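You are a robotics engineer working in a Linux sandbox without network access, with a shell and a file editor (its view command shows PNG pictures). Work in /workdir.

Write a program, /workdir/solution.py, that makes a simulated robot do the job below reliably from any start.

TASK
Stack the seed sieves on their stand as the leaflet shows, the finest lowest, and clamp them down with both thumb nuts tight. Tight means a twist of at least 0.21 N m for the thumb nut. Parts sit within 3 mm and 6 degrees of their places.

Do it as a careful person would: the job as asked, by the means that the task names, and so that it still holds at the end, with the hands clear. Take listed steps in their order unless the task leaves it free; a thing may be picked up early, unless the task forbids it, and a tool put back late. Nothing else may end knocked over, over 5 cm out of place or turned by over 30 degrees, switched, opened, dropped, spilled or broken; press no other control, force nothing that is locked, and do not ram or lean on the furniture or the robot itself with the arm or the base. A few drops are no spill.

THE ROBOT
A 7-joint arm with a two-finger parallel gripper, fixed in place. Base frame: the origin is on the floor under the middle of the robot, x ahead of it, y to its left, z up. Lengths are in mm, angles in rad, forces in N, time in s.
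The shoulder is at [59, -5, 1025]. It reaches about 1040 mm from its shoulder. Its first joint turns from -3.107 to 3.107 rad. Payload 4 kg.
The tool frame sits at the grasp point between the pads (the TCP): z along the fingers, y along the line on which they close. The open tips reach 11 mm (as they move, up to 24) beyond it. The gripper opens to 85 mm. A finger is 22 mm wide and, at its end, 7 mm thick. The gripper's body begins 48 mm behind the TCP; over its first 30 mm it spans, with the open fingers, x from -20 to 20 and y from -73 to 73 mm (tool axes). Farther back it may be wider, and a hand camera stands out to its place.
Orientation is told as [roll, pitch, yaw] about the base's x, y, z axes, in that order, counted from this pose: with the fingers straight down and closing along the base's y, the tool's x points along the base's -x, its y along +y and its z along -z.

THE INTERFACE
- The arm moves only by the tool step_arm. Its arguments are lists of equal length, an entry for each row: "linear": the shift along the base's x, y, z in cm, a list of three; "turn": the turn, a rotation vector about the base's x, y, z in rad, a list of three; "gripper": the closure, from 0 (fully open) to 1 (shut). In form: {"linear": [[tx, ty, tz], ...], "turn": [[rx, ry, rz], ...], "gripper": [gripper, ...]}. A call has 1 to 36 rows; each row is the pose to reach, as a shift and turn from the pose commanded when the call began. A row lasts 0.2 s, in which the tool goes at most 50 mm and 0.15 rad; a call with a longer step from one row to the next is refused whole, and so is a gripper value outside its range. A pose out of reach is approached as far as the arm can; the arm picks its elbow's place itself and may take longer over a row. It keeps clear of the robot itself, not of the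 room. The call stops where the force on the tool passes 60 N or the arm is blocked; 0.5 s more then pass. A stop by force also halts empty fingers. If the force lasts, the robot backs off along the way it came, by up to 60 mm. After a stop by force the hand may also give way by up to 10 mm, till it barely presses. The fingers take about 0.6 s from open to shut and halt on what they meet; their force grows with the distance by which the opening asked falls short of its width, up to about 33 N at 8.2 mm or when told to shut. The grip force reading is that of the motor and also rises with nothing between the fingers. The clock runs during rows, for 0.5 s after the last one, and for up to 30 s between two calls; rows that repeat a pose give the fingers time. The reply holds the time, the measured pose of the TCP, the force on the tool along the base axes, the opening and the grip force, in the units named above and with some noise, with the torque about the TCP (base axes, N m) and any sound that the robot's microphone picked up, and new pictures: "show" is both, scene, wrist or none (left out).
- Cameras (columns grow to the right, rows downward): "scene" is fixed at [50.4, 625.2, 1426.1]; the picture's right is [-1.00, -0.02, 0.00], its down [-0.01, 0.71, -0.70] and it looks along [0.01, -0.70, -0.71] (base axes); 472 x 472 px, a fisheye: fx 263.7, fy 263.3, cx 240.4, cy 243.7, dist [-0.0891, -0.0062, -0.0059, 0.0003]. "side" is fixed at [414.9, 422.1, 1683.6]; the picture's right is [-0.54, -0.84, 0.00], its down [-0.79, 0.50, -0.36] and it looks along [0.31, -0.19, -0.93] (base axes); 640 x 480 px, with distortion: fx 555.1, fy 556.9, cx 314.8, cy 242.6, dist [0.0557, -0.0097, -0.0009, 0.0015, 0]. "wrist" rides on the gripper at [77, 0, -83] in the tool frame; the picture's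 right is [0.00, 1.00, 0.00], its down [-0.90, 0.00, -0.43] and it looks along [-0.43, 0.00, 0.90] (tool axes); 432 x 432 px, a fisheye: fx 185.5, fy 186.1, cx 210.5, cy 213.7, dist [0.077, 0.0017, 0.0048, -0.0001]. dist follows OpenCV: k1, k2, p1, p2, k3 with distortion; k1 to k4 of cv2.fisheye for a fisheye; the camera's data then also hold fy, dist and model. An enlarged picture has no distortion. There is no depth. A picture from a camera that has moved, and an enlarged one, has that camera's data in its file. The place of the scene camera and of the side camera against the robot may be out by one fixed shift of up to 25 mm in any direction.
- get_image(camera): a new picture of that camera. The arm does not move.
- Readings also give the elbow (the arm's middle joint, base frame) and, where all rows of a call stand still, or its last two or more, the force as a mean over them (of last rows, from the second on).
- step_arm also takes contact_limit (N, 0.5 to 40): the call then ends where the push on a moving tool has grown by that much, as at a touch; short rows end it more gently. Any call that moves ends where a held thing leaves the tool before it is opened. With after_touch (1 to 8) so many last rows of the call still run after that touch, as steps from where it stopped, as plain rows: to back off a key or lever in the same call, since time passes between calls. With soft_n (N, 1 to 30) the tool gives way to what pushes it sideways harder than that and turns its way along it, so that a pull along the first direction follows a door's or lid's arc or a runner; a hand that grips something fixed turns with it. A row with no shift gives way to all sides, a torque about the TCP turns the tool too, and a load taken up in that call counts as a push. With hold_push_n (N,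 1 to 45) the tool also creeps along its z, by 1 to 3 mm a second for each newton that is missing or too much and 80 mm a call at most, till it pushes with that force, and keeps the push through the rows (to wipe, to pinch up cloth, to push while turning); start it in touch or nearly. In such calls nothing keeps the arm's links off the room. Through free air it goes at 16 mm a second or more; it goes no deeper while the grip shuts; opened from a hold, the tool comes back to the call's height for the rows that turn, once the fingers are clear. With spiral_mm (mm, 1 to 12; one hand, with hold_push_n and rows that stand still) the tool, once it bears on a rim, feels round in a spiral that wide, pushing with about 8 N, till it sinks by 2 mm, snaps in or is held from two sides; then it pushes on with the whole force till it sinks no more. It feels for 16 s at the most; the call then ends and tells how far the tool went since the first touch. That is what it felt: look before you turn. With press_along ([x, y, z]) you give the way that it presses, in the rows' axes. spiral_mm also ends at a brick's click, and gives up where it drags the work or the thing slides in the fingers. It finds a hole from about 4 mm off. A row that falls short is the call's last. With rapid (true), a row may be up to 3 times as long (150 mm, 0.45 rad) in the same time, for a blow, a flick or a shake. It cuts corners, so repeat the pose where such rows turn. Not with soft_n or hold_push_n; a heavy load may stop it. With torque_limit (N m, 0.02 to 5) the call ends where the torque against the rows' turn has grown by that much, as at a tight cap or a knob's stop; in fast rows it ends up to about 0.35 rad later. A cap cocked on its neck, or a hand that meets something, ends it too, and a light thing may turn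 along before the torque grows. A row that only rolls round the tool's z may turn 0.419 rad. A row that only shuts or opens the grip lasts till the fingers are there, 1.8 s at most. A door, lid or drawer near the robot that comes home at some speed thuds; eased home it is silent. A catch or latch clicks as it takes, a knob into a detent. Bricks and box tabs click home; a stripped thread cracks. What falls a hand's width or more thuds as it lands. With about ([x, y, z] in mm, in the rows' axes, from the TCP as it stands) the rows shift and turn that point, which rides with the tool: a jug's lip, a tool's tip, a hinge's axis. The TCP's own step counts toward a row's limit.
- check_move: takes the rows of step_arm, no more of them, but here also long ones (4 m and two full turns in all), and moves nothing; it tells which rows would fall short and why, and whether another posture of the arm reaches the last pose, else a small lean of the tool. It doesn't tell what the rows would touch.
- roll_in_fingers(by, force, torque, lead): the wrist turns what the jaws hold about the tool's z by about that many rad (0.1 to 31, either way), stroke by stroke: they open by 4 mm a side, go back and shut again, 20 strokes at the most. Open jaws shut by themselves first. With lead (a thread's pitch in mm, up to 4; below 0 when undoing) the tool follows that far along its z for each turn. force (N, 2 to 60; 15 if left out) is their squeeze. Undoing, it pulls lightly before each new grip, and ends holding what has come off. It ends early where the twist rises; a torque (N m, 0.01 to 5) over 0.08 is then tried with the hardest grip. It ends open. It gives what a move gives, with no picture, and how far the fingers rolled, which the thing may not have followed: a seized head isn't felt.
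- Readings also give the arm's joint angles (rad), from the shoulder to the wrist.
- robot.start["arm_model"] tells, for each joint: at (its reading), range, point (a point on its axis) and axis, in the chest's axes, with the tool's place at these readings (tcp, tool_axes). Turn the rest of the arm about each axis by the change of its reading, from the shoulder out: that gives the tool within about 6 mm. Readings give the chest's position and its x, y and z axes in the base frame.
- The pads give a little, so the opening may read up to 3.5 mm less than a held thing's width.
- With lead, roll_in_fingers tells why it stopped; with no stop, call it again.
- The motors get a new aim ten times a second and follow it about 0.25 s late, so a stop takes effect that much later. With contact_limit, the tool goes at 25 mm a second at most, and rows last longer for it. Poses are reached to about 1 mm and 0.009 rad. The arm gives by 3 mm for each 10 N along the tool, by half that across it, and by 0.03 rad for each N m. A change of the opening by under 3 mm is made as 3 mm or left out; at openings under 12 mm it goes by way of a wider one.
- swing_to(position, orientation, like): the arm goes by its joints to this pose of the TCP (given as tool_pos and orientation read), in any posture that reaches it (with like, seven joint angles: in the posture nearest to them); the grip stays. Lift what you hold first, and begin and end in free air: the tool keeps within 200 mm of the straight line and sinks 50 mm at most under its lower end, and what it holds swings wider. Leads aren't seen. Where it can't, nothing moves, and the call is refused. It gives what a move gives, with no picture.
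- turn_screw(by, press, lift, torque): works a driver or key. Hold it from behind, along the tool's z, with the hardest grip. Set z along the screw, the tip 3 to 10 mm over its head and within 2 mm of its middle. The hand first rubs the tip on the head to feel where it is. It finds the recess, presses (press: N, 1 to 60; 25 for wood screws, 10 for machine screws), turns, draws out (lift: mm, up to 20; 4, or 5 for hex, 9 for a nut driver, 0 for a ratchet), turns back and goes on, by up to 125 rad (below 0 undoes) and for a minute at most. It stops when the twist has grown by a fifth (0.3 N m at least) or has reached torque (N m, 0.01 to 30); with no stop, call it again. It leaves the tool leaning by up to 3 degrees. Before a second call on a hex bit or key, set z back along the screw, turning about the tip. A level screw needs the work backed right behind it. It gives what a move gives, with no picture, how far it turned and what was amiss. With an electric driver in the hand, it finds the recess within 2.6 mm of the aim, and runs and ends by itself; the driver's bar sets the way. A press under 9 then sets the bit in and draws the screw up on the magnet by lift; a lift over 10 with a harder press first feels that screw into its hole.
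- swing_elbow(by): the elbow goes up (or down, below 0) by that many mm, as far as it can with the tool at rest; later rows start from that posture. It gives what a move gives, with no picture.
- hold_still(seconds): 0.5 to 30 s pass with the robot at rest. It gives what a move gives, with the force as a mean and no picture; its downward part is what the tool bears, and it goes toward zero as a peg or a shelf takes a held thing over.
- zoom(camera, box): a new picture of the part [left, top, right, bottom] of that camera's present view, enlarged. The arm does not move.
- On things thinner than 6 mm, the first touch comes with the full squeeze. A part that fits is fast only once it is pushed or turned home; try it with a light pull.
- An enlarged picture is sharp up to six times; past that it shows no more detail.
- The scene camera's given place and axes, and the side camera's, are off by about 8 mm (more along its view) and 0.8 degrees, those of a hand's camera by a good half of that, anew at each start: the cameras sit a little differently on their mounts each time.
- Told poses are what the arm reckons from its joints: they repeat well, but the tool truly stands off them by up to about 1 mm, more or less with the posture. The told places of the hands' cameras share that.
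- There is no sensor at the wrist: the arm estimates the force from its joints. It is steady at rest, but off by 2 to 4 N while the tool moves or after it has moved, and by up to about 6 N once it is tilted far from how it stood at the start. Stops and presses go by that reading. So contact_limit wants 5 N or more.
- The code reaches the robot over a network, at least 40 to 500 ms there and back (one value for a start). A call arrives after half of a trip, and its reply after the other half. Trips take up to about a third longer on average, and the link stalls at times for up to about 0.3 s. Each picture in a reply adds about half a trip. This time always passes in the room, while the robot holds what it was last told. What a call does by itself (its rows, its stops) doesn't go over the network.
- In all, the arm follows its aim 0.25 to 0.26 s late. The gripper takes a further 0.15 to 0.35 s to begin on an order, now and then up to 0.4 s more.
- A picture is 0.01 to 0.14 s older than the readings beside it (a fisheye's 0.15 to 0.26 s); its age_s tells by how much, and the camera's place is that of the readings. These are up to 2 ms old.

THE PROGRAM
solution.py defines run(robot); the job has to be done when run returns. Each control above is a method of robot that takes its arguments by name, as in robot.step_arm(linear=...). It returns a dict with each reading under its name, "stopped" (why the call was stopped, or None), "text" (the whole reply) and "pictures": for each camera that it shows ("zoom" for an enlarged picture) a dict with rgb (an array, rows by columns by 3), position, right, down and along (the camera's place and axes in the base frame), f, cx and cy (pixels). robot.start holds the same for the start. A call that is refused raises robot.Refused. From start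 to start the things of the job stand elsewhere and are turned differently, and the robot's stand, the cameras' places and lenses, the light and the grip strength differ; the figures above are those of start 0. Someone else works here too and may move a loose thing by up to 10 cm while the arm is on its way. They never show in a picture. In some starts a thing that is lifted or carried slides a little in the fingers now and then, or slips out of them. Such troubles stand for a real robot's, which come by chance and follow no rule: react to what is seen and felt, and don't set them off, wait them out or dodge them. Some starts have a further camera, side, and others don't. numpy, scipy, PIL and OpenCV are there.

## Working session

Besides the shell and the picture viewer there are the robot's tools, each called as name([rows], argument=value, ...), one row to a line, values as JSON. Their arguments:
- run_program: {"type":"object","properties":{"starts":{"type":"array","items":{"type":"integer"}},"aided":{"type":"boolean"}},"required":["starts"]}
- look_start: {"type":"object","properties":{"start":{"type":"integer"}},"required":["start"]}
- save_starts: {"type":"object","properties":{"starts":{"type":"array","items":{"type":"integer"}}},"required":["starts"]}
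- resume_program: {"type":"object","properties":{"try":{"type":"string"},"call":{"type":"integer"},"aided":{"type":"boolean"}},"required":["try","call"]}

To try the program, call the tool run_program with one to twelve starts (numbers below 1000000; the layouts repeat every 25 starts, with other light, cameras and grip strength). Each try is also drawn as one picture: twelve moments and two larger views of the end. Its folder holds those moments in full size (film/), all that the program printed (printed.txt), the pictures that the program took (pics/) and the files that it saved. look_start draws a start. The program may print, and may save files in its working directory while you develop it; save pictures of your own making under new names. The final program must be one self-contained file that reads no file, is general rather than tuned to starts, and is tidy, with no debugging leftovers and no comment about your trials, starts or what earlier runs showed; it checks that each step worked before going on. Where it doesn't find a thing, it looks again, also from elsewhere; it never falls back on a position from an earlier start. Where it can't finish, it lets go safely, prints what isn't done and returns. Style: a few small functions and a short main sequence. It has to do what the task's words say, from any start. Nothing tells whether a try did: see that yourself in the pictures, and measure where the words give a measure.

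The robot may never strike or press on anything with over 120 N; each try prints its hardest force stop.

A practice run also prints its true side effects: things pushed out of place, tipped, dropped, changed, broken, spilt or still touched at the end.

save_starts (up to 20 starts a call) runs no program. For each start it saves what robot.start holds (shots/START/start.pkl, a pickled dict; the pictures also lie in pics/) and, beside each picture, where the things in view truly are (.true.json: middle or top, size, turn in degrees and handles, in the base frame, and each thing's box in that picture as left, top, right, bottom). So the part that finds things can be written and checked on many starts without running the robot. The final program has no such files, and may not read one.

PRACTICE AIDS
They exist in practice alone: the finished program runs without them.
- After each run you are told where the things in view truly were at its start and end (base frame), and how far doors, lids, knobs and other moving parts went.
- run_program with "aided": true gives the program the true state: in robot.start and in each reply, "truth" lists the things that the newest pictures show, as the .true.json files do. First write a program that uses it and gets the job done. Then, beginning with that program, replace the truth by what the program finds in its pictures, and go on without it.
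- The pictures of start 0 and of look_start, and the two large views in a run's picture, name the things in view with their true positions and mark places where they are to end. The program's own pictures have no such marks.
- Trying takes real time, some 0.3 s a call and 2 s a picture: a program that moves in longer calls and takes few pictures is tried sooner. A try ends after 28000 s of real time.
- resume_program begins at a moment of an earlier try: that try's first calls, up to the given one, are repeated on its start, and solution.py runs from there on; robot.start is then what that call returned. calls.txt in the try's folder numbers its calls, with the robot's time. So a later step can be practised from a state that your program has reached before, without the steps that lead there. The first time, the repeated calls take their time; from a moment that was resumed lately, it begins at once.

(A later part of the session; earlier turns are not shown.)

View /workdir/pics/m_side.png

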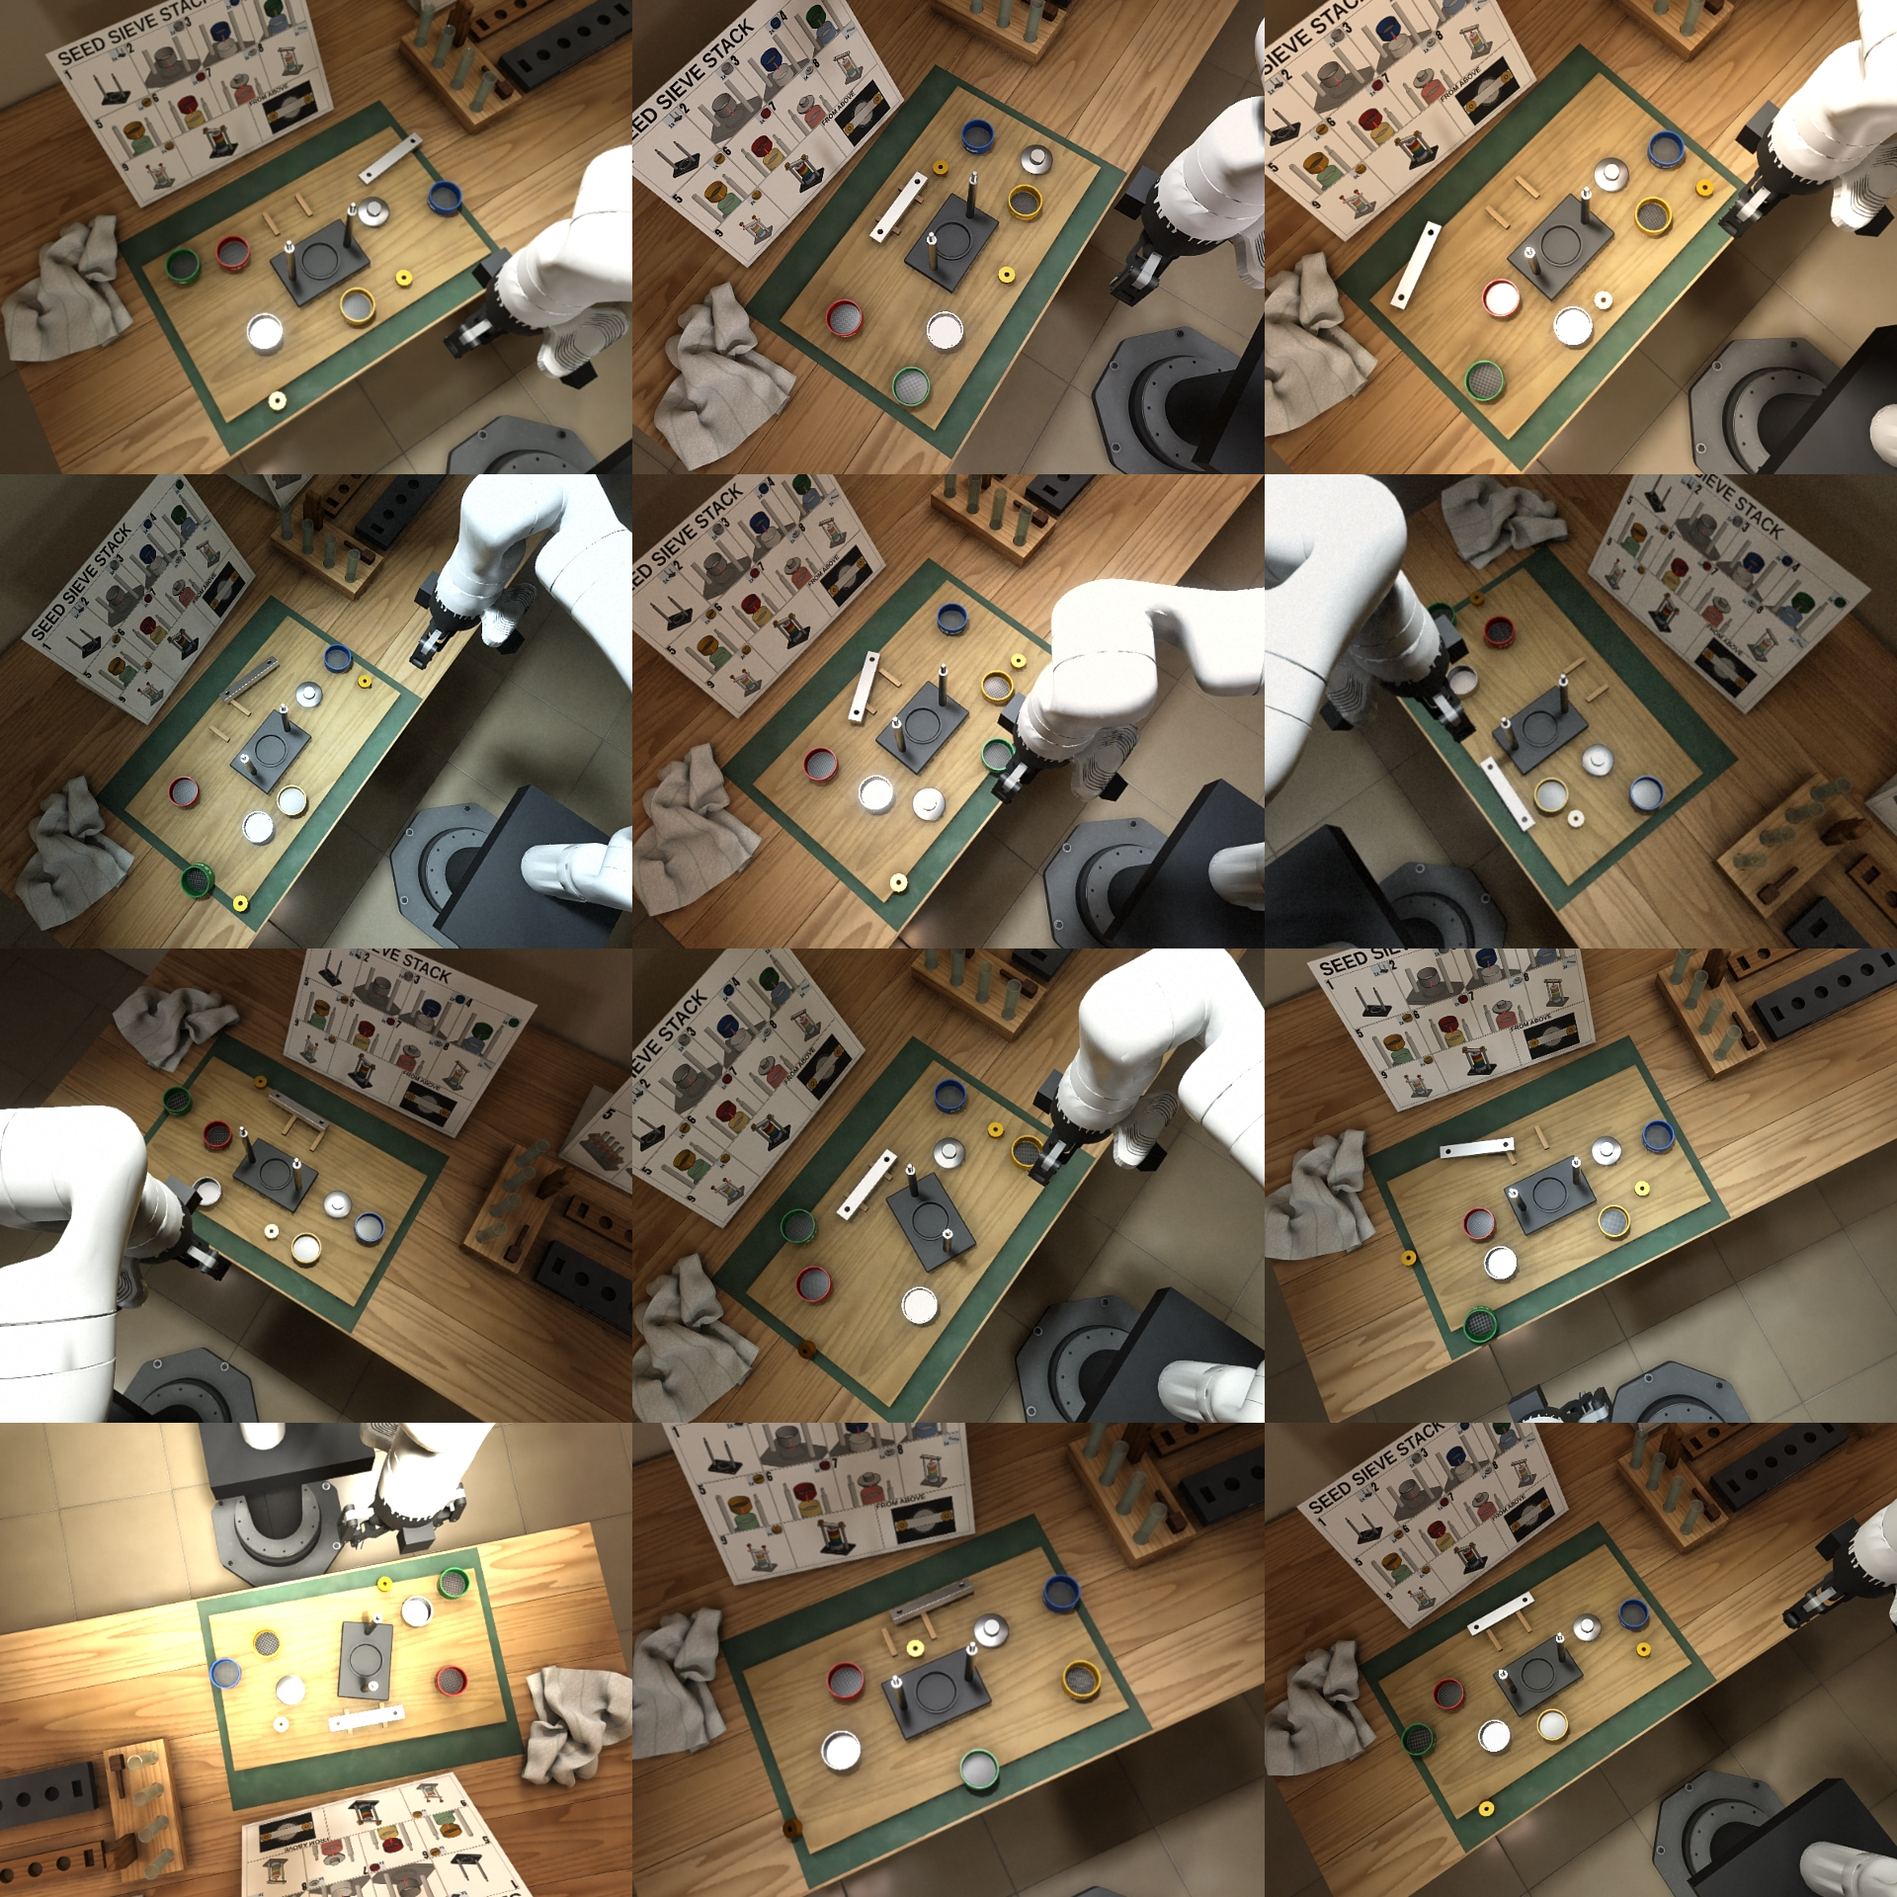

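```bash
cd /workdir; cat > solution.py <<'E'
import numpy as np, cv2, pickle
def run(robot):
    print([a for a in dir(robot) if not a.startswith('_')])
    r=robot.zoom(camera='side',box=[40,0,345,215]); print(r['text']); print({k:(v if k!='rgb' else v.shape) for k,v in r['pictures']['zoom'].items()})
    r=robot.zoom(camera='side',box=[260,190,400,320])
    r=robot.zoom(camera='side',box=[160,225,270,300])
    r=robot.zoom(camera='side',box=[350,120,480,240])
    r=robot.zoom(camera='side',box=[330,260,430,340])
    r=robot.zoom(camera='wrist',box=[200,200,320,350]); print(r['text']); print({k:(v if k!='rgb' else v.shape) for k,v in r['pictures']['zoom'].items()})
    r=robot.zoom(camera='wrist',box=[0,0,432,432]); print(r['text']); print({k:(v if k!='rgb' else v.shape) for k,v in r['pictures']['zoom'].items()})
    print(r.keys())
E
```

```text
(no output)
```

run_program(starts=[0], aided=true)

```text
start 0: the program ran to its end; ended at 2 s after 7 calls; force stops 0; side effects: none; picture: runs/004_start0/film.png
truly, at the start (base frame, mm): sieve stand middle [679.0, 240.0, 842.0], turned -90.0 degrees; catch pan middle [622.0, 385.0, 764.0], turned -63.0 degrees; blue sieve middle [659.0, -15.0, 764.0], turned 154.0 degrees; green sieve middle [797.0, 446.0, 764.0], turned 29.0 degrees; yellow sieve middle [577.0, 231.0, 764.0], turned 178.0 degrees; red sieve middle [772.0, 361.0, 764.0], turned 96.0 degrees; sieve lid middle [709.0, 105.0, 761.0], turned -90.0 degrees; clamp bar middle [781.0, 15.0, 755.0], turned -82.0 degrees; thumb nut middle [519.0, 424.0, 749.0], turned -55.0 degrees; thumb nut middle [576.0, 134.0, 757.0], turned -136.0 degrees; sieve board middle [689.0, 240.0, 750.0], turned -90.0 degrees
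truly, at the end (base frame, mm): sieve stand middle [679.0, 240.0, 842.0], turned -90.0 degrees; catch pan middle [622.0, 385.0, 764.0], turned -63.0 degrees; blue sieve middle [659.0, -15.0, 764.0], turned 154.0 degrees; green sieve middle [797.0, 446.0, 764.0], turned 29.0 degrees; yellow sieve middle [577.0, 231.0, 764.0], turned 178.0 degrees; red sieve middle [772.0, 361.0, 764.0], turned 96.0 degrees; sieve lid middle [709.0, 105.0, 761.0], turned -90.0 degrees; clamp bar middle [781.0, 15.0, 755.0], turned -82.0 degrees; thumb nut middle [519.0, 424.0, 749.0], turned -55.0 degrees; thumb nut middle [576.0, 134.0, 757.0], turned -136.0 degrees; sieve board middle [689.0, 240.0, 750.0], turned -90.0 degrees
['Refused', 'start']
2.12 times; it has an f, cx and cy of its own
{'position': array([ 414.9,  422.1, 1683.6]), 'right': array([-0.5374, -0.8433,  0.    ]), 'down': array([-0.786 ,  0.5009, -0.3624]), 'along': array([ 0.3056, -0.1947, -0.932 ]), 'f': 1176.2, 'cx': 575.9, 'cy': 509.2, 'age_s': 0.09, 'rgb': (480, 640, 3)}
2.26 times; it has an f, cx and cy of its own
{'position': array([ 355. ,  157.5, 1099.6]), 'right': array([4.e-04, 1.e+00, 9.e-04]), 'down': array([ 9.022e-01, -8.000e-04,  4.312e-01]), 'along': array([ 4.312e-01,  6.000e-04, -9.022e-01]), 'f': 418.8, 'cx': 69.2, 'cy': 33.8, 'age_s': 0.189, 'rgb': (432, 432, 3)}
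0.54 times; it has an f, cx and cy of its own
{'position': array([ 355. ,  157.5, 1099.6]), 'right': array([4.e-04, 1.e+00, 9.e-04]), 'down': array([ 9.022e-01, -8.000e-04,  4.312e-01]), 'along': array([ 4.312e-01,  6.000e-04, -9.022e-01]), 'f': 100.7, 'cx': 215.8, 'cy': 215.8, 'age_s': 0.197, 'rgb': (432, 432, 3)}
dict_keys(['stopped', 'text', '0.54 times; it has an f, cx and cy of its own', 'truth', 'pictures'])
```

```bash
cd /workdir; ls runs/004_start0 runs/004_start0/pics; cat runs/004_start0/calls.txt; python3 -c "
import cv2,glob,numpy as np
f=sorted(glob.glob('runs/004_start0/pics/*zoom*.png'));print(f)
ims=[cv2.imread(x) for x in f]
cv2.imwrite('pics/a.png',cv2.resize(ims[0],None,fx=2,fy=2,interpolation=cv2.INTER_CUBIC))
cv2.imwrite('pics/b.png',np.vstack([np.hstack(ims[1:3]),np.hstack(ims[3:5])]))
"
```

```text
runs/004_start0:
calls.txt
film
film.png
pics
printed.txt
solution.py

runs/004_start0/pics:
000_scene.json
000_scene.png
000_side.json
000_side.png
000_wrist.json
000_wrist.png
001_zoom.json
001_zoom.png
002_zoom.json
002_zoom.png
003_zoom.json
003_zoom.png
004_zoom.json
004_zoom.png
005_zoom.json
005_zoom.png
006_zoom.json
006_zoom.png
007_zoom.json
007_zoom.png
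1 0.1 s zoom
2 0.5 s zoom
3 0.8 s zoom
4 1.1 s zoom
5 1.4 s zoom
6 1.7 s zoom
7 2.0 s zoom
['runs/004_start0/pics/001_zoom.png', 'runs/004_start0/pics/002_zoom.png', 'runs/004_start0/pics/003_zoom.png', 'runs/004_start0/pics/004_zoom.png', 'runs/004_start0/pics/005_zoom.png', 'runs/004_start0/pics/006_zoom.png', 'runs/004_start0/pics/007_zoom.png']
```

View /workdir/pics/a.png

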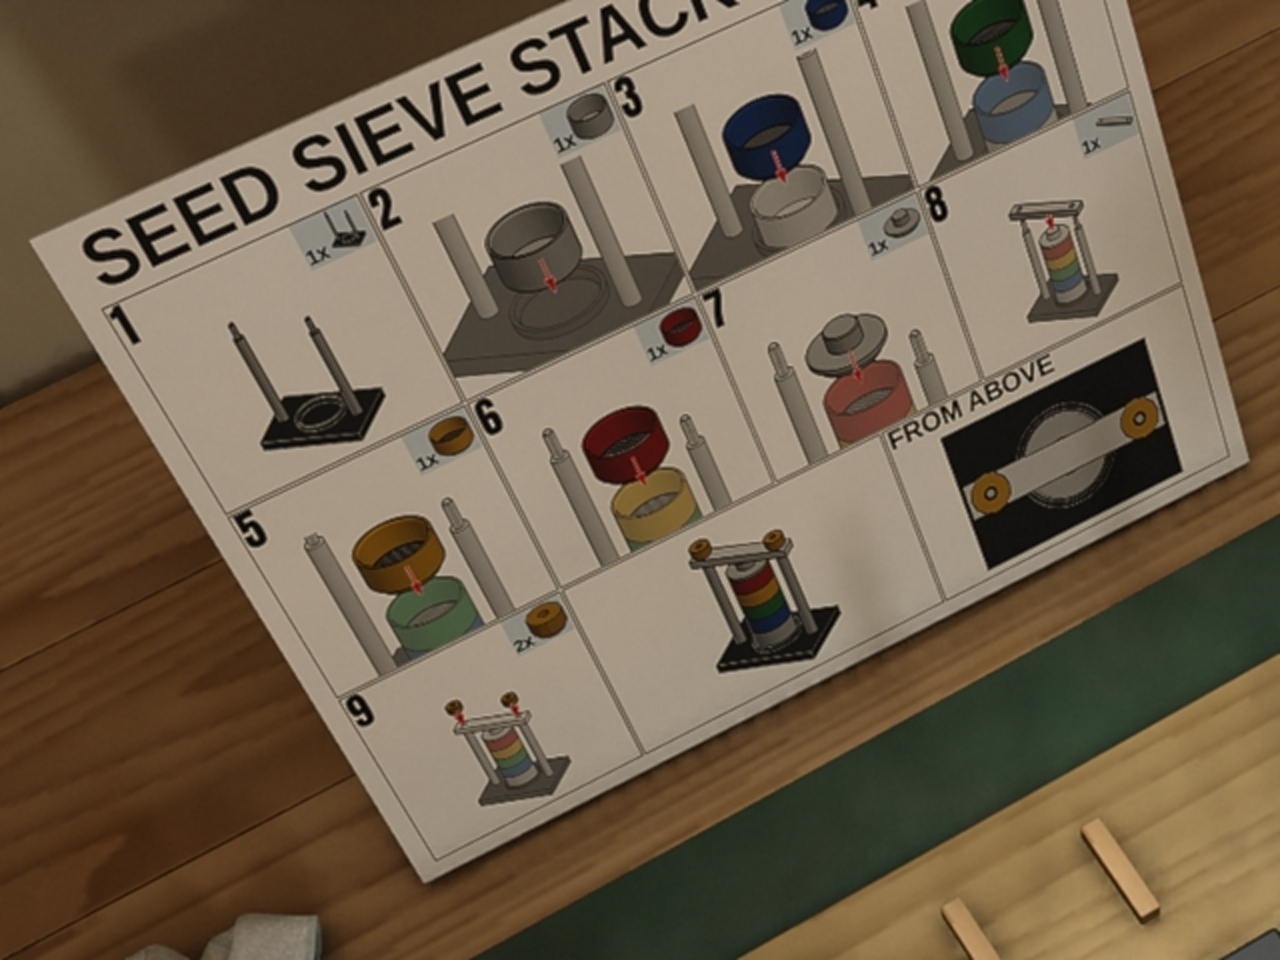

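View /workdir/pics/b.png

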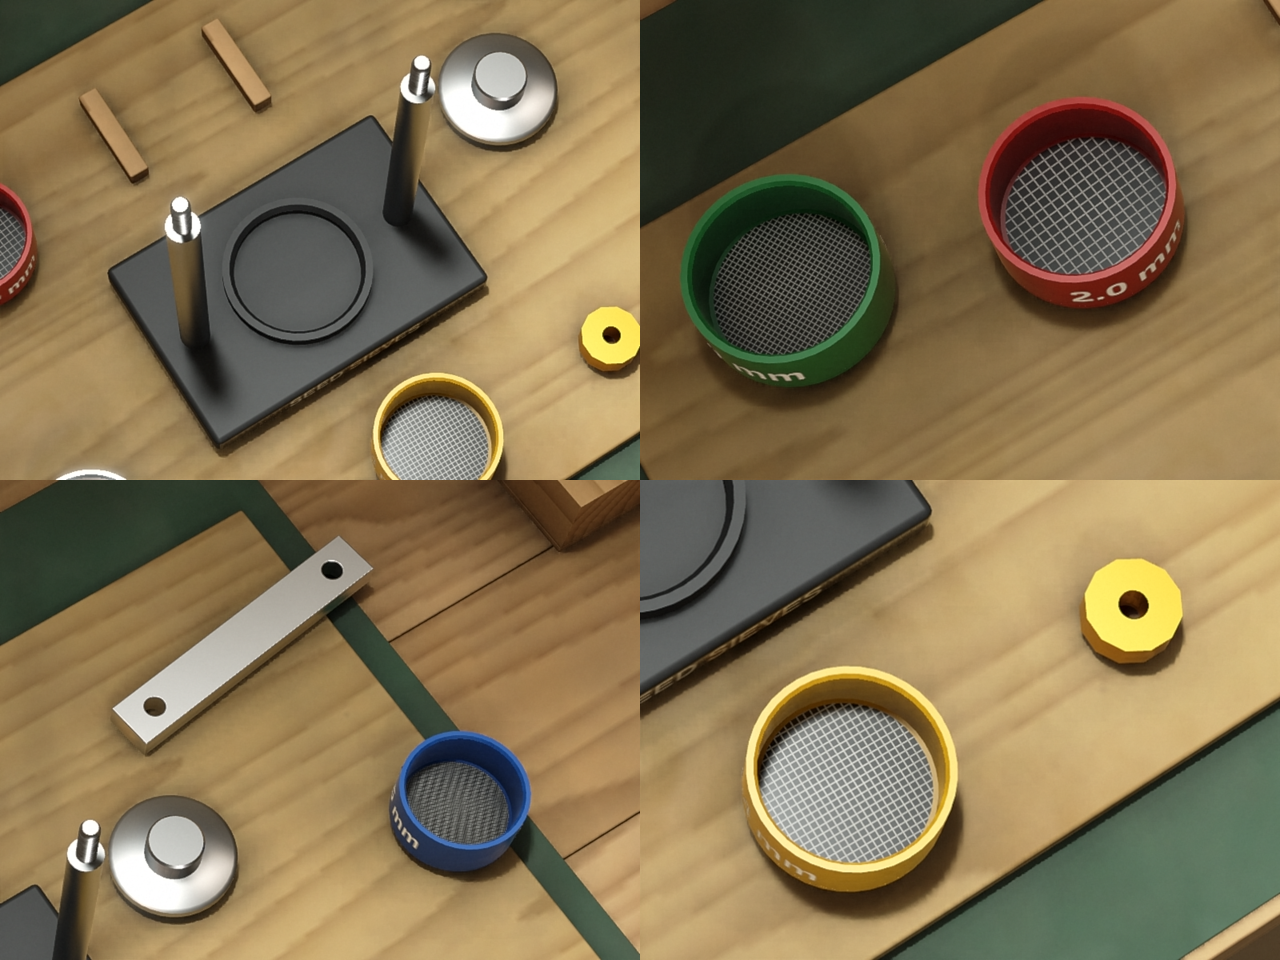

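```bash
cd /workdir; python3 -c "
import pickle,numpy as np,cv2
ims=[];sc=[];sd=[]
for s in range(25):
    d=pickle.load(open(f'shots/{s}/start.pkl','rb'))
    p=d['pictures']['wrist']; print(s,p['rgb'].shape,p['f'],p['model'],p['dist'],np.round(p['position']-d['tool_pos'],1),p['along'],d['joint angles'])
    ims.append(cv2.resize(p['rgb'],(360,360),interpolation=cv2.INTER_AREA))
    sd.append(cv2.resize(d['pictures']['side']['rgb'],(480,360),interpolation=cv2.INTER_AREA))
im=np.vstack([np.hstack(ims[i*5:i*5+5]) for i in range(5)])
cv2.imwrite('pics/m_wrist.png',im[...,::-1])
im=np.vstack([np.hstack(sd[13+i*4:13+i*4+4]) for i in range(3)])
cv2.imwrite('pics/m_side.png',im[...,::-1])
"; pip list 2>/dev/null
```

```text
0 (432, 432, 3) 185.5 fisheye [ 0.077   0.0017  0.0048 -0.0001] [-77.   -0.2  83.6] [ 4.312e-01  8.000e-04 -9.022e-01] [-0.101, 0.332, -0.674, 1.637, 0.215, 1.248, 2.527]
1 (432, 432, 3) 185.5 fisheye [ 0.077   0.0017  0.0048 -0.0001] [-77.3  -0.3  83.1] [ 0.4303  0.0031 -0.9028] [-0.361, 0.38, -1.019, 1.41, 0.321, 1.527, 2.505]
2 (432, 432, 3) 185.5 fisheye [ 0.077   0.0017  0.0048 -0.0001] [-77.2   0.5  83.3] [ 0.4283 -0.001  -0.9037] [2.215, -0.787, 1.342, 1.536, 0.778, 1.758, 2.36]
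3 (432, 432, 3) 185.5 fisheye [ 0.077   0.0017  0.0048 -0.0001] [-77.1  -0.4  83.4] [ 0.4299  0.0013 -0.9029] [0.176, 0.328, 0.641, 1.482, -0.197, 1.396, -2.667]
4 (432, 432, 3) 185.5 fisheye [ 0.077   0.0017  0.0048 -0.0001] [-77.4   0.3  83.1] [ 4.307e-01  6.000e-04 -9.025e-01] [-0.26, 0.368, -0.867, 1.614, 0.29, 1.293, 2.487]
5 (432, 432, 3) 185.5 fisheye [ 0.077   0.0017  0.0048 -0.0001] [-77.2  -0.4  83.2] [ 0.4317  0.0013 -0.902 ] [-0.447, 0.431, -1.201, 1.419, 0.4, 1.559, 2.417]
6 (432, 432, 3) 185.5 fisheye [ 0.077   0.0017  0.0048 -0.0001] [-76.7   0.1  83.2] [ 4.305e-01  7.000e-04 -9.026e-01] [-0.812, 0.576, -1.504, 1.386, 0.578, 1.689, 2.541]
7 (432, 432, 3) 185.5 fisheye [ 0.077   0.0017  0.0048 -0.0001] [-76.6  -0.2  83.3] [ 4.314e-01  3.000e-04 -9.022e-01] [0.117, 0.241, 0.515, 1.593, -0.12, 1.339, -2.726]
8 (432, 432, 3) 185.5 fisheye [ 0.077   0.0017  0.0048 -0.0001] [-76.9  -0.1  83.2] [ 4.308e-01 -7.000e-04 -9.024e-01] [-0.026, 0.288, -0.595, 1.541, 0.164, 1.361, 2.557]
9 (432, 432, 3) 185.5 fisheye [ 0.077   0.0017  0.0048 -0.0001] [-76.5  -0.2  83.6] [ 0.4292  0.0011 -0.9032] [-0.433, 0.424, -1.176, 1.435, 0.389, 1.538, 2.419]
10 (432, 432, 3) 185.5 fisheye [ 0.077   0.0017  0.0048 -0.0001] [-76.7   0.1  83.3] [ 4.318e-01 -2.000e-04 -9.020e-01] [0.723, 0.169, -0.086, 1.658, 0.016, 1.312, 2.33]
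11 (432, 432, 3) 185.5 fisheye [ 0.077   0.0017  0.0048 -0.0001] [-76.7   0.3  83.5] [ 0.4303 -0.     -0.9027] [-0.023, 0.215, 0.312, 1.496, -0.066, 1.442, -2.805]
12 (432, 432, 3) 185.5 fisheye [ 0.077   0.0017  0.0048 -0.0001] [-76.7   0.2  83.6] [ 0.4295  0.0015 -0.903 ] [0.229, 0.506, 0.742, 1.408, -0.342, 1.358, -2.618]
13 (432, 432, 3) 185.5 fisheye [ 0.077   0.0017  0.0048 -0.0001] [-76.7  -0.1  83.1] [ 0.4293 -0.0028 -0.9031] [1.248, 0.321, -0.009, 1.574, 0.002, 1.246, 1.885]
14 (432, 432, 3) 185.5 fisheye [ 0.077   0.0017  0.0048 -0.0001] [-76.4  -0.4  83.2] [ 4.326e-01 -1.000e-04 -9.016e-01] [0.155, 0.183, -0.499, 1.574, 0.089, 1.405, 2.48]
15 (432, 432, 3) 185.5 fisheye [ 0.077   0.0017  0.0048 -0.0001] [-76.8   0.   83.4] [ 0.4313 -0.0023 -0.9022] [-1.539, 0.141, 0.021, 1.58, -0.003, 1.419, -1.581]
16 (432, 432, 3) 185.5 fisheye [ 0.077   0.0017  0.0048 -0.0001] [-76.6   0.4  83.1] [ 4.302e-01 -1.000e-04 -9.027e-01] [1.059, 0.311, -0.009, 1.566, 0.003, 1.265, 2.072]
17 (432, 432, 3) 185.5 fisheye [ 0.077   0.0017  0.0048 -0.0001] [-76.7  -0.1  83.1] [ 4.295e-01  7.000e-04 -9.031e-01] [0.578, 0.246, -0.173, 1.421, 0.042, 1.478, 2.393]
18 (432, 432, 3) 185.5 fisheye [ 0.077   0.0017  0.0048 -0.0001] [-77.    0.3  82.9] [ 4.317e-01 -4.000e-04 -9.020e-01] [-0.86, 0.592, -1.494, 1.419, 0.593, 1.653, 2.578]
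19 (432, 432, 3) 185.5 fisheye [ 0.077   0.0017  0.0048 -0.0001] [-77.3   0.3  83.4] [ 0.4313 -0.002  -0.9022] [-0.213, 0.335, -0.84, 1.508, 0.251, 1.41, 2.499]
20 (432, 432, 3) 185.5 fisheye [ 0.077   0.0017  0.0048 -0.0001] [-76.9   0.   83.1] [ 4.293e-01 -8.000e-04 -9.031e-01] [-0.846, 0.269, 0.007, 1.532, -0.002, 1.34, -2.286]
21 (432, 432, 3) 185.5 fisheye [ 0.077   0.0017  0.0048 -0.0001] [-76.8  -0.4  83.2] [ 4.300e-01  4.000e-04 -9.028e-01] [-0.456, 0.583, -1.141, 1.466, 0.531, 1.429, 2.447]
22 (432, 432, 3) 185.5 fisheye [ 0.077   0.0017  0.0048 -0.0001] [-76.9  -0.2  83.3] [ 0.4302  0.0017 -0.9028] [-0.019, 0.222, 0.475, 1.447, -0.101, 1.497, -2.651]
23 (432, 432, 3) 185.5 fisheye [ 0.077   0.0017  0.0048 -0.0001] [-76.8   0.2  83.4] [ 4.285e-01 -1.000e-04 -9.036e-01] [1.086, 0.314, 0.002, 1.573, 0.0, 1.255, 2.058]
24 (432, 432, 3) 185.5 fisheye [ 0.077   0.0017  0.0048 -0.0001] [-76.9  -0.5  83.3] [ 4.316e-01  7.000e-04 -9.020e-01] [-0.824, 0.611, -1.543, 1.419, 0.614, 1.679, 2.505]
```

View /workdir/pics/m_wrist.png

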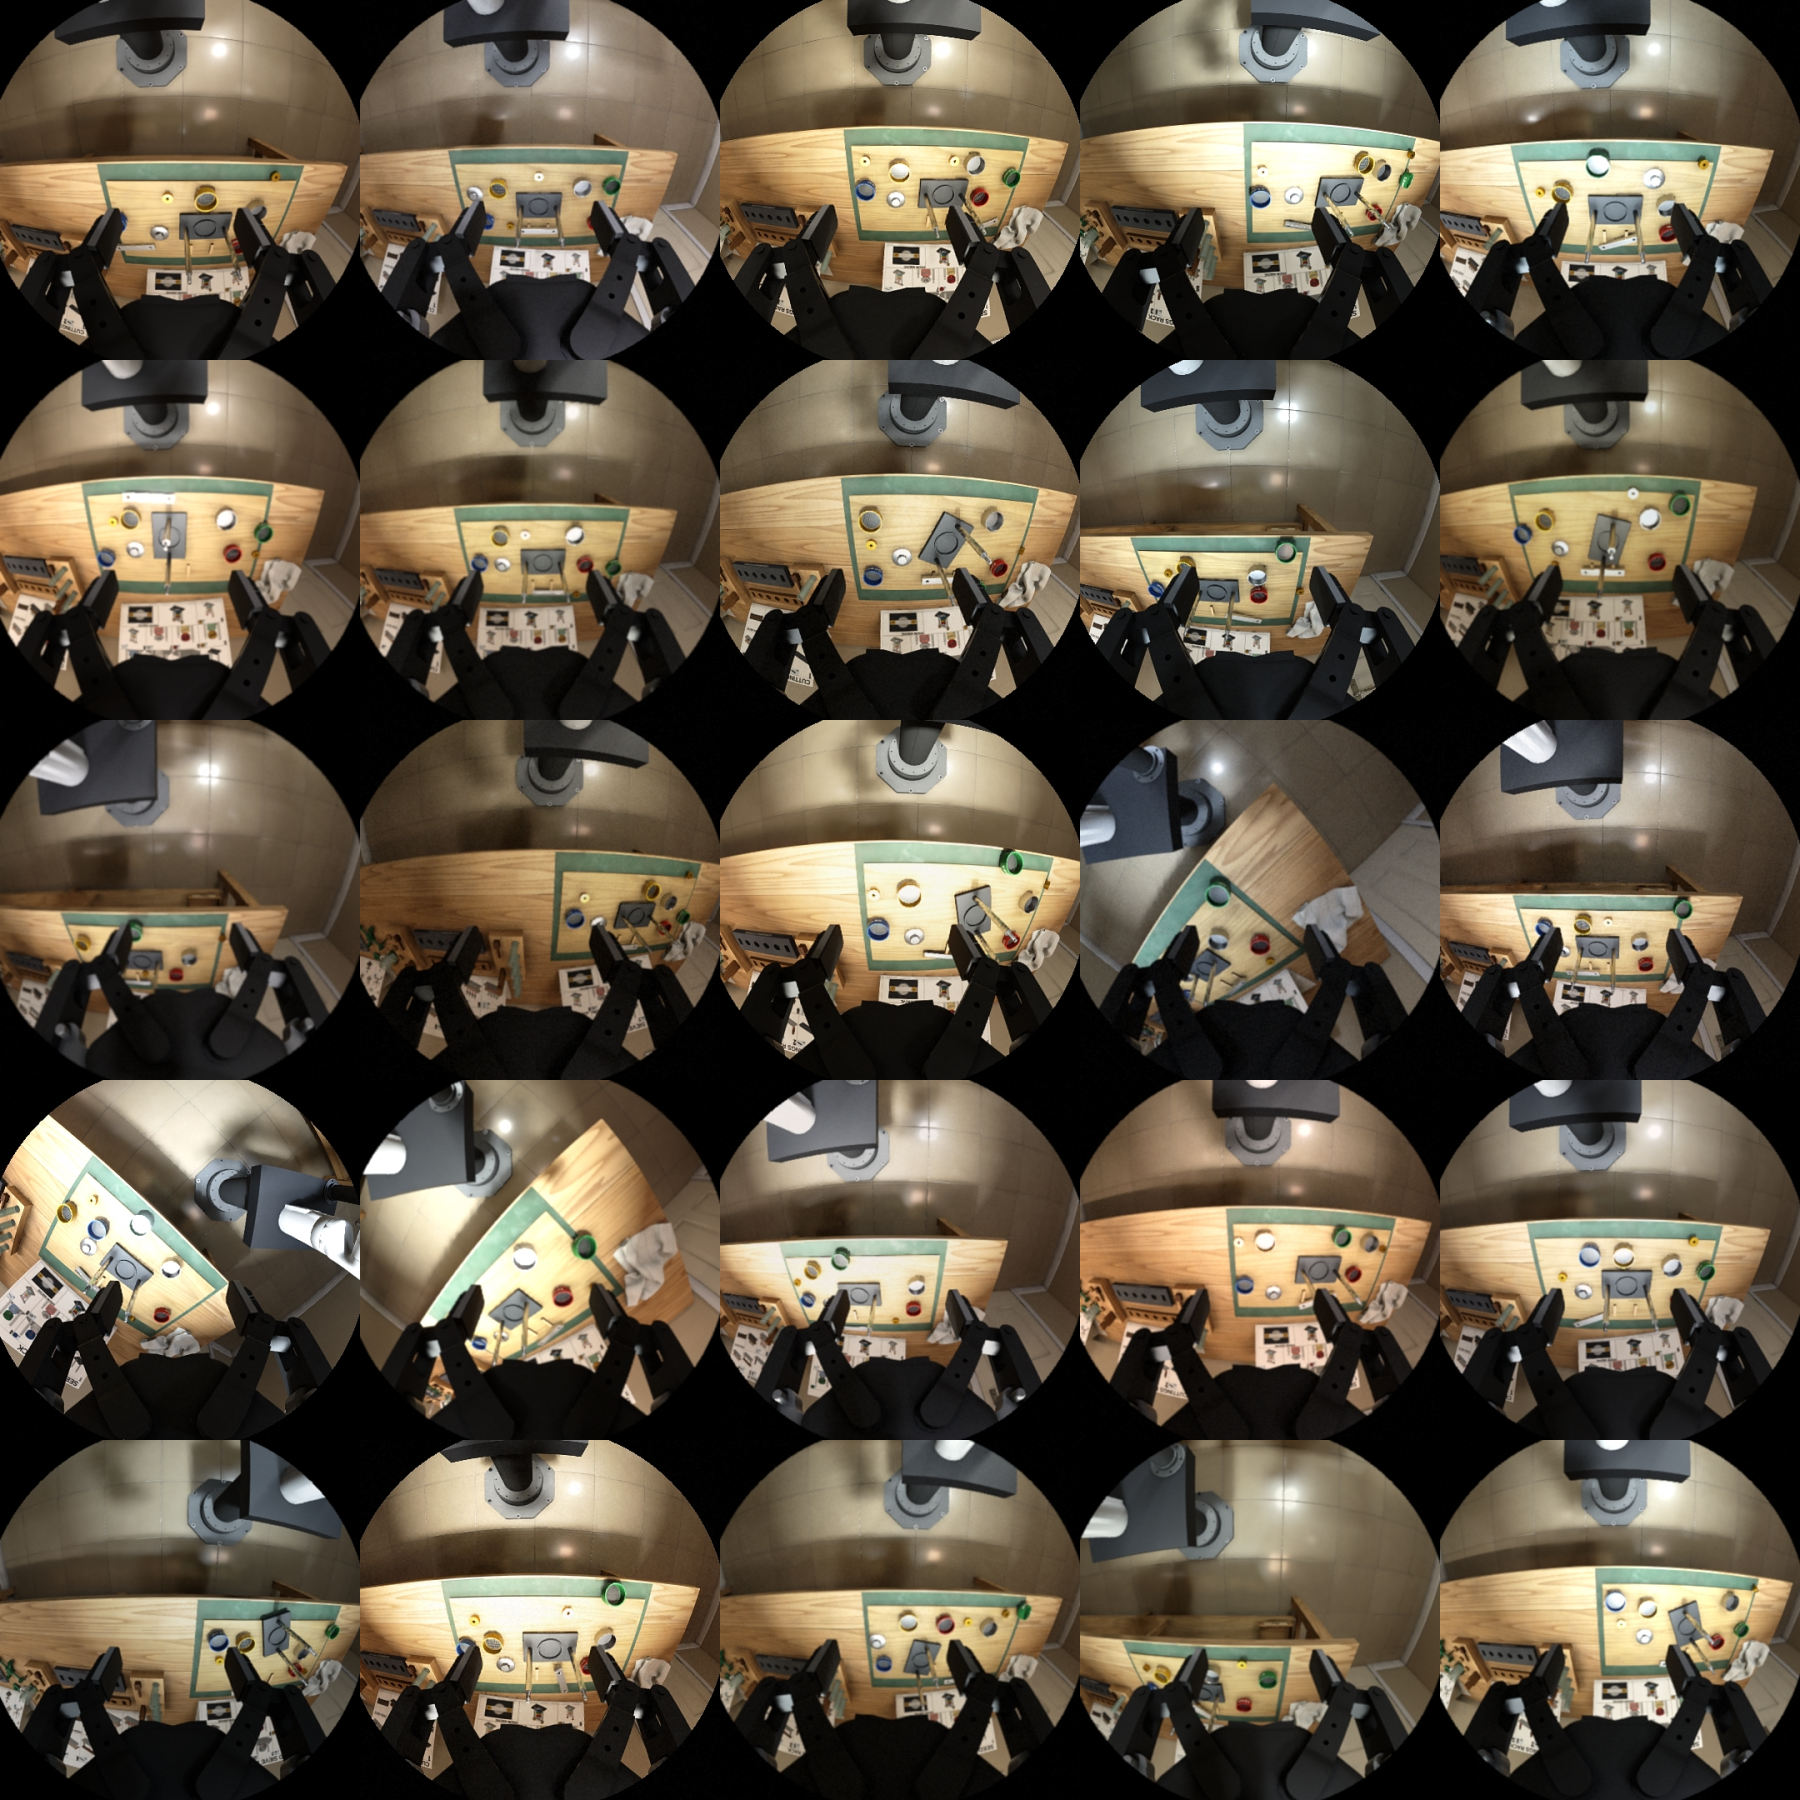

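View /workdir/pics/m_side.png

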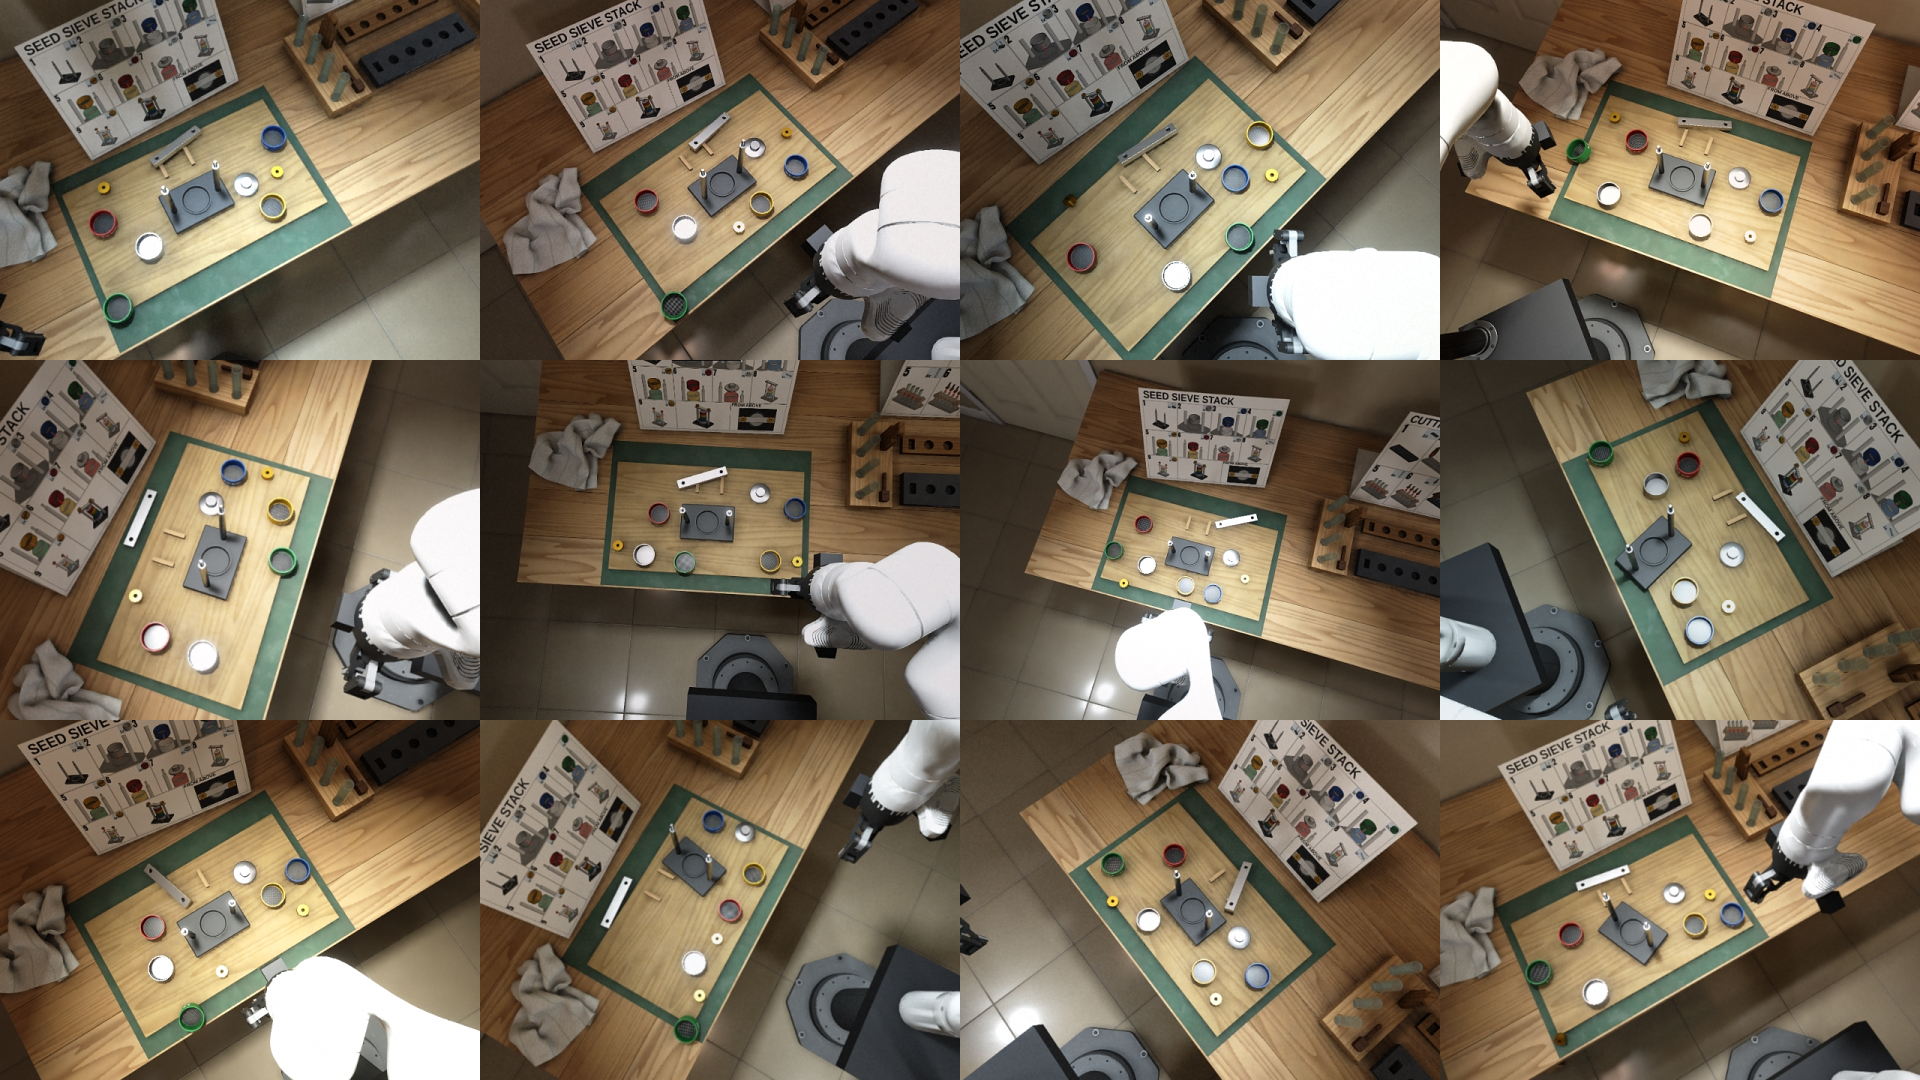

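```bash
mkdir -p /workdir/dev; cd /workdir; cat > dev/proto.py <<'E'
import numpy as np, cv2, pickle
from scipy.spatial.transform import Rotation as Rot
R0=np.diag([-1.,1,-1])
def wrap(a): return (a+np.pi)%(2*np.pi)-np.pi
def down(psi): return Rot.from_rotvec([0,0,psi-np.pi]).as_matrix()@R0
class Arm:
    def __init__(s,robot):
        s.robot=robot; s.grip=0.; s.take(robot.start); s.n=0; s.log=[]
    def take(s,r):
        s.r=r; s.p=np.array(r['tool_pos'],float); s.R=Rot.from_euler('xyz',r['orientation']).as_matrix()@R0
        s.j=r['joint angles']; return r
    @property
    def psi(s): return np.arctan2(s.R[1,0],s.R[0,0])
    def say(s,t):
        r=s.r; print(t,'| t',r['clock'],'p',r['tool_pos'],'o',r['orientation'],'F',r['ft_force'],'T',r['torque'],'w',r['grip_width'],r['grasp_force'],'stop',r['stopped'],'j',np.round(s.j,2).tolist())
        extra=[l for l in r['text'].split('\n') if l.split(':')[0] not in ('clock','tool_pos','orientation','ft_force','torque','grip_width','grasp_force','joint angles','elbow','chest position','chest axes')]
        if extra: print('    >>',extra)
    def move(s,p,R=None,step=40,hold=0,**kw):
        p=np.array(p,float); R=s.R if R is None else R
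        psi=np.arctan2(R[1,0],R[0,0]); b=np.arctan2(p[1],p[0]-60); b0=np.arctan2(s.p[1],s.p[0]-60)
        d=wrap(psi-s.psi)
        want=wrap(psi-b)-s.j[6]+wrap(b-b0)
        d+=2*np.pi*np.round((want-d)/(2*np.pi))
        rest=(Rot.from_matrix(R@s.R.T)*Rot.from_rotvec([0,0,-d])).as_rotvec()
        n=int(max(1,np.ceil(np.linalg.norm(p-s.p)/step),np.ceil((abs(d)+np.linalg.norm(rest))/.14)))
        if n>20 and abs(d)>2.8 or n+hold>36:
            s.move((p+s.p)/2,(Rot.from_rotvec(rest/2)*Rot.from_rotvec([0,0,d/2])).as_matrix()@s.R,step,**kw); return s.move(p,R,step,hold,**kw)
        ts=list(np.arange(1,n+1)/n)+[1.]*hold
        return s.take(s.robot.step_arm(linear=[((p-s.p)*t/10).tolist() for t in ts],turn=[(Rot.from_rotvec(rest*t)*Rot.from_rotvec([0,0,d*t])).as_rotvec().tolist() for t in ts],gripper=[s.grip]*len(ts),**kw))
    def rel(s,d,n=1,turn=(0,0,0),hold=0,**kw):
        ts=list(np.arange(1,n+1)/n)+[1.]*hold
        return s.take(s.robot.step_arm(linear=[(np.array(d)*t/10).tolist() for t in ts],turn=[(np.array(turn)*t).tolist() for t in ts],gripper=[s.grip]*len(ts),**kw))
    def jaws(s,w,n=2):
        s.grip=float(np.clip(1-w/85,0,1)); return s.rel([0,0,0],n)
    def zoom_at(s,cam,P,half,c=None):
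        c=c or s.robot.start['pictures'][cam]
        if cam=='wrist':
            pos=s.p+s.R@[77,0,-83.3]; A=np.array([[0,1,0],[-.9025,0,-.4306],[-.4306,0,.9025]])@s.R.T
        else: pos=c['position']; A=np.array([c['right'],c['down'],c['along']])
        q=A@(np.array(P)-pos)
        if c['model']=='fisheye':
            uv=cv2.fisheye.projectPoints(q.reshape(1,1,3),np.zeros(3),np.zeros(3),np.array([[c['f'],0,c['cx']],[0,c['fy'],c['cy']],[0,0,1]]),np.array(c['dist']))[0].ravel()
        else: uv=q[:2]/q[2]*c['f']+[c['cx'],c['cy']]
        h=half*c['f']/np.linalg.norm(q)
        H,W=c['rgb'].shape[:2]
        box=[int(max(0,uv[0]-h)),int(max(0,uv[1]-h)),int(min(W,uv[0]+h)),int(min(H,uv[1]+h))]
        return s.robot.zoom(camera=cam,box=box)
def truth(r):
    T={}
    for t in r['truth']:
        n=t['name']
        if n=='thumb nut' and n in T: n='nut2'
        T[n]=t
    return T
E
cat dev/proto.py > solution.py; cat >> solution.py <<'E'
def run(robot):
    a=Arm(robot); T=truth(robot.start)
    S=np.array(T['sieve stand']['centre'])
    a.move([560,140,1080],down(np.pi/2+.2)); a.say('a')
    a.zoom_at('side',a.p+[0,0,80],130)
    a.zoom_at('scene',a.p+[0,0,80],130)
    a.move([560,140,1080],down(0)); a.say('b')
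    a.zoom_at('scene',a.p+[0,0,80],130)
    a.move([S[0]-77,S[1],1000],down(0),show='wrist'); a.say('c')
    a.zoom_at('wrist',[S[0],S[1],760],100)
    a.zoom_at('wrist',[S[0],S[1]+60,925],25)
    a.zoom_at('wrist',[S[0],S[1]-60,925],25)
    a.move([S[0],S[1],980],down(0),show='wrist'); a.say('d')
    a.zoom_at('wrist',[S[0],S[1],760],100)
    a.zoom_at('wrist',[S[0],S[1]+60,925],25)
    a.zoom_at('wrist',[S[0],S[1]-60,925],25)
    P=np.array(T['catch pan']['centre'])
    psi=np.pi/4
    a.move([P[0],P[1],980],down(psi)); a.say('e')
    a.move([P[0],P[1],830],down(psi),show='wrist'); a.say('f')
    a.zoom_at('wrist',P,50)
    a.move([P[0],P[1],775],down(psi),step=15); a.say('g')
    a.jaws(0); a.say('shut')
    a.rel([0,0,60],3,show='wrist'); a.say('lift')
    a.zoom_at('wrist',a.p,45)
    a.zoom_at('scene',a.p,60)
    a.move([P[0],P[1],990],down(psi))
    a.move([S[0],S[1],990],down(psi),show='wrist'); a.say('over')
    a.move([S[0],S[1],930],down(psi)); a.say('h')
    a.move([S[0],S[1],810],down(psi),step=5,contact_limit=6,show='wrist'); a.say('i')
    a.zoom_at('side',a.p+[0,0,60],130)
    a.zoom_at('scene',a.p+[0,0,60],130)
    a.move([S[0],S[1],775],down(psi),step=2,contact_limit=6,show='wrist'); a.say('j')
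    a.take(robot.hold_still(seconds=.5)); a.say('still')
    a.jaws(70); a.say('open')
    a.move([S[0],S[1],990],down(psi),step=10,contact_limit=10,show='wrist'); a.say('k')
    print(a.r['truth'])
E
```

```text
(no output)
```

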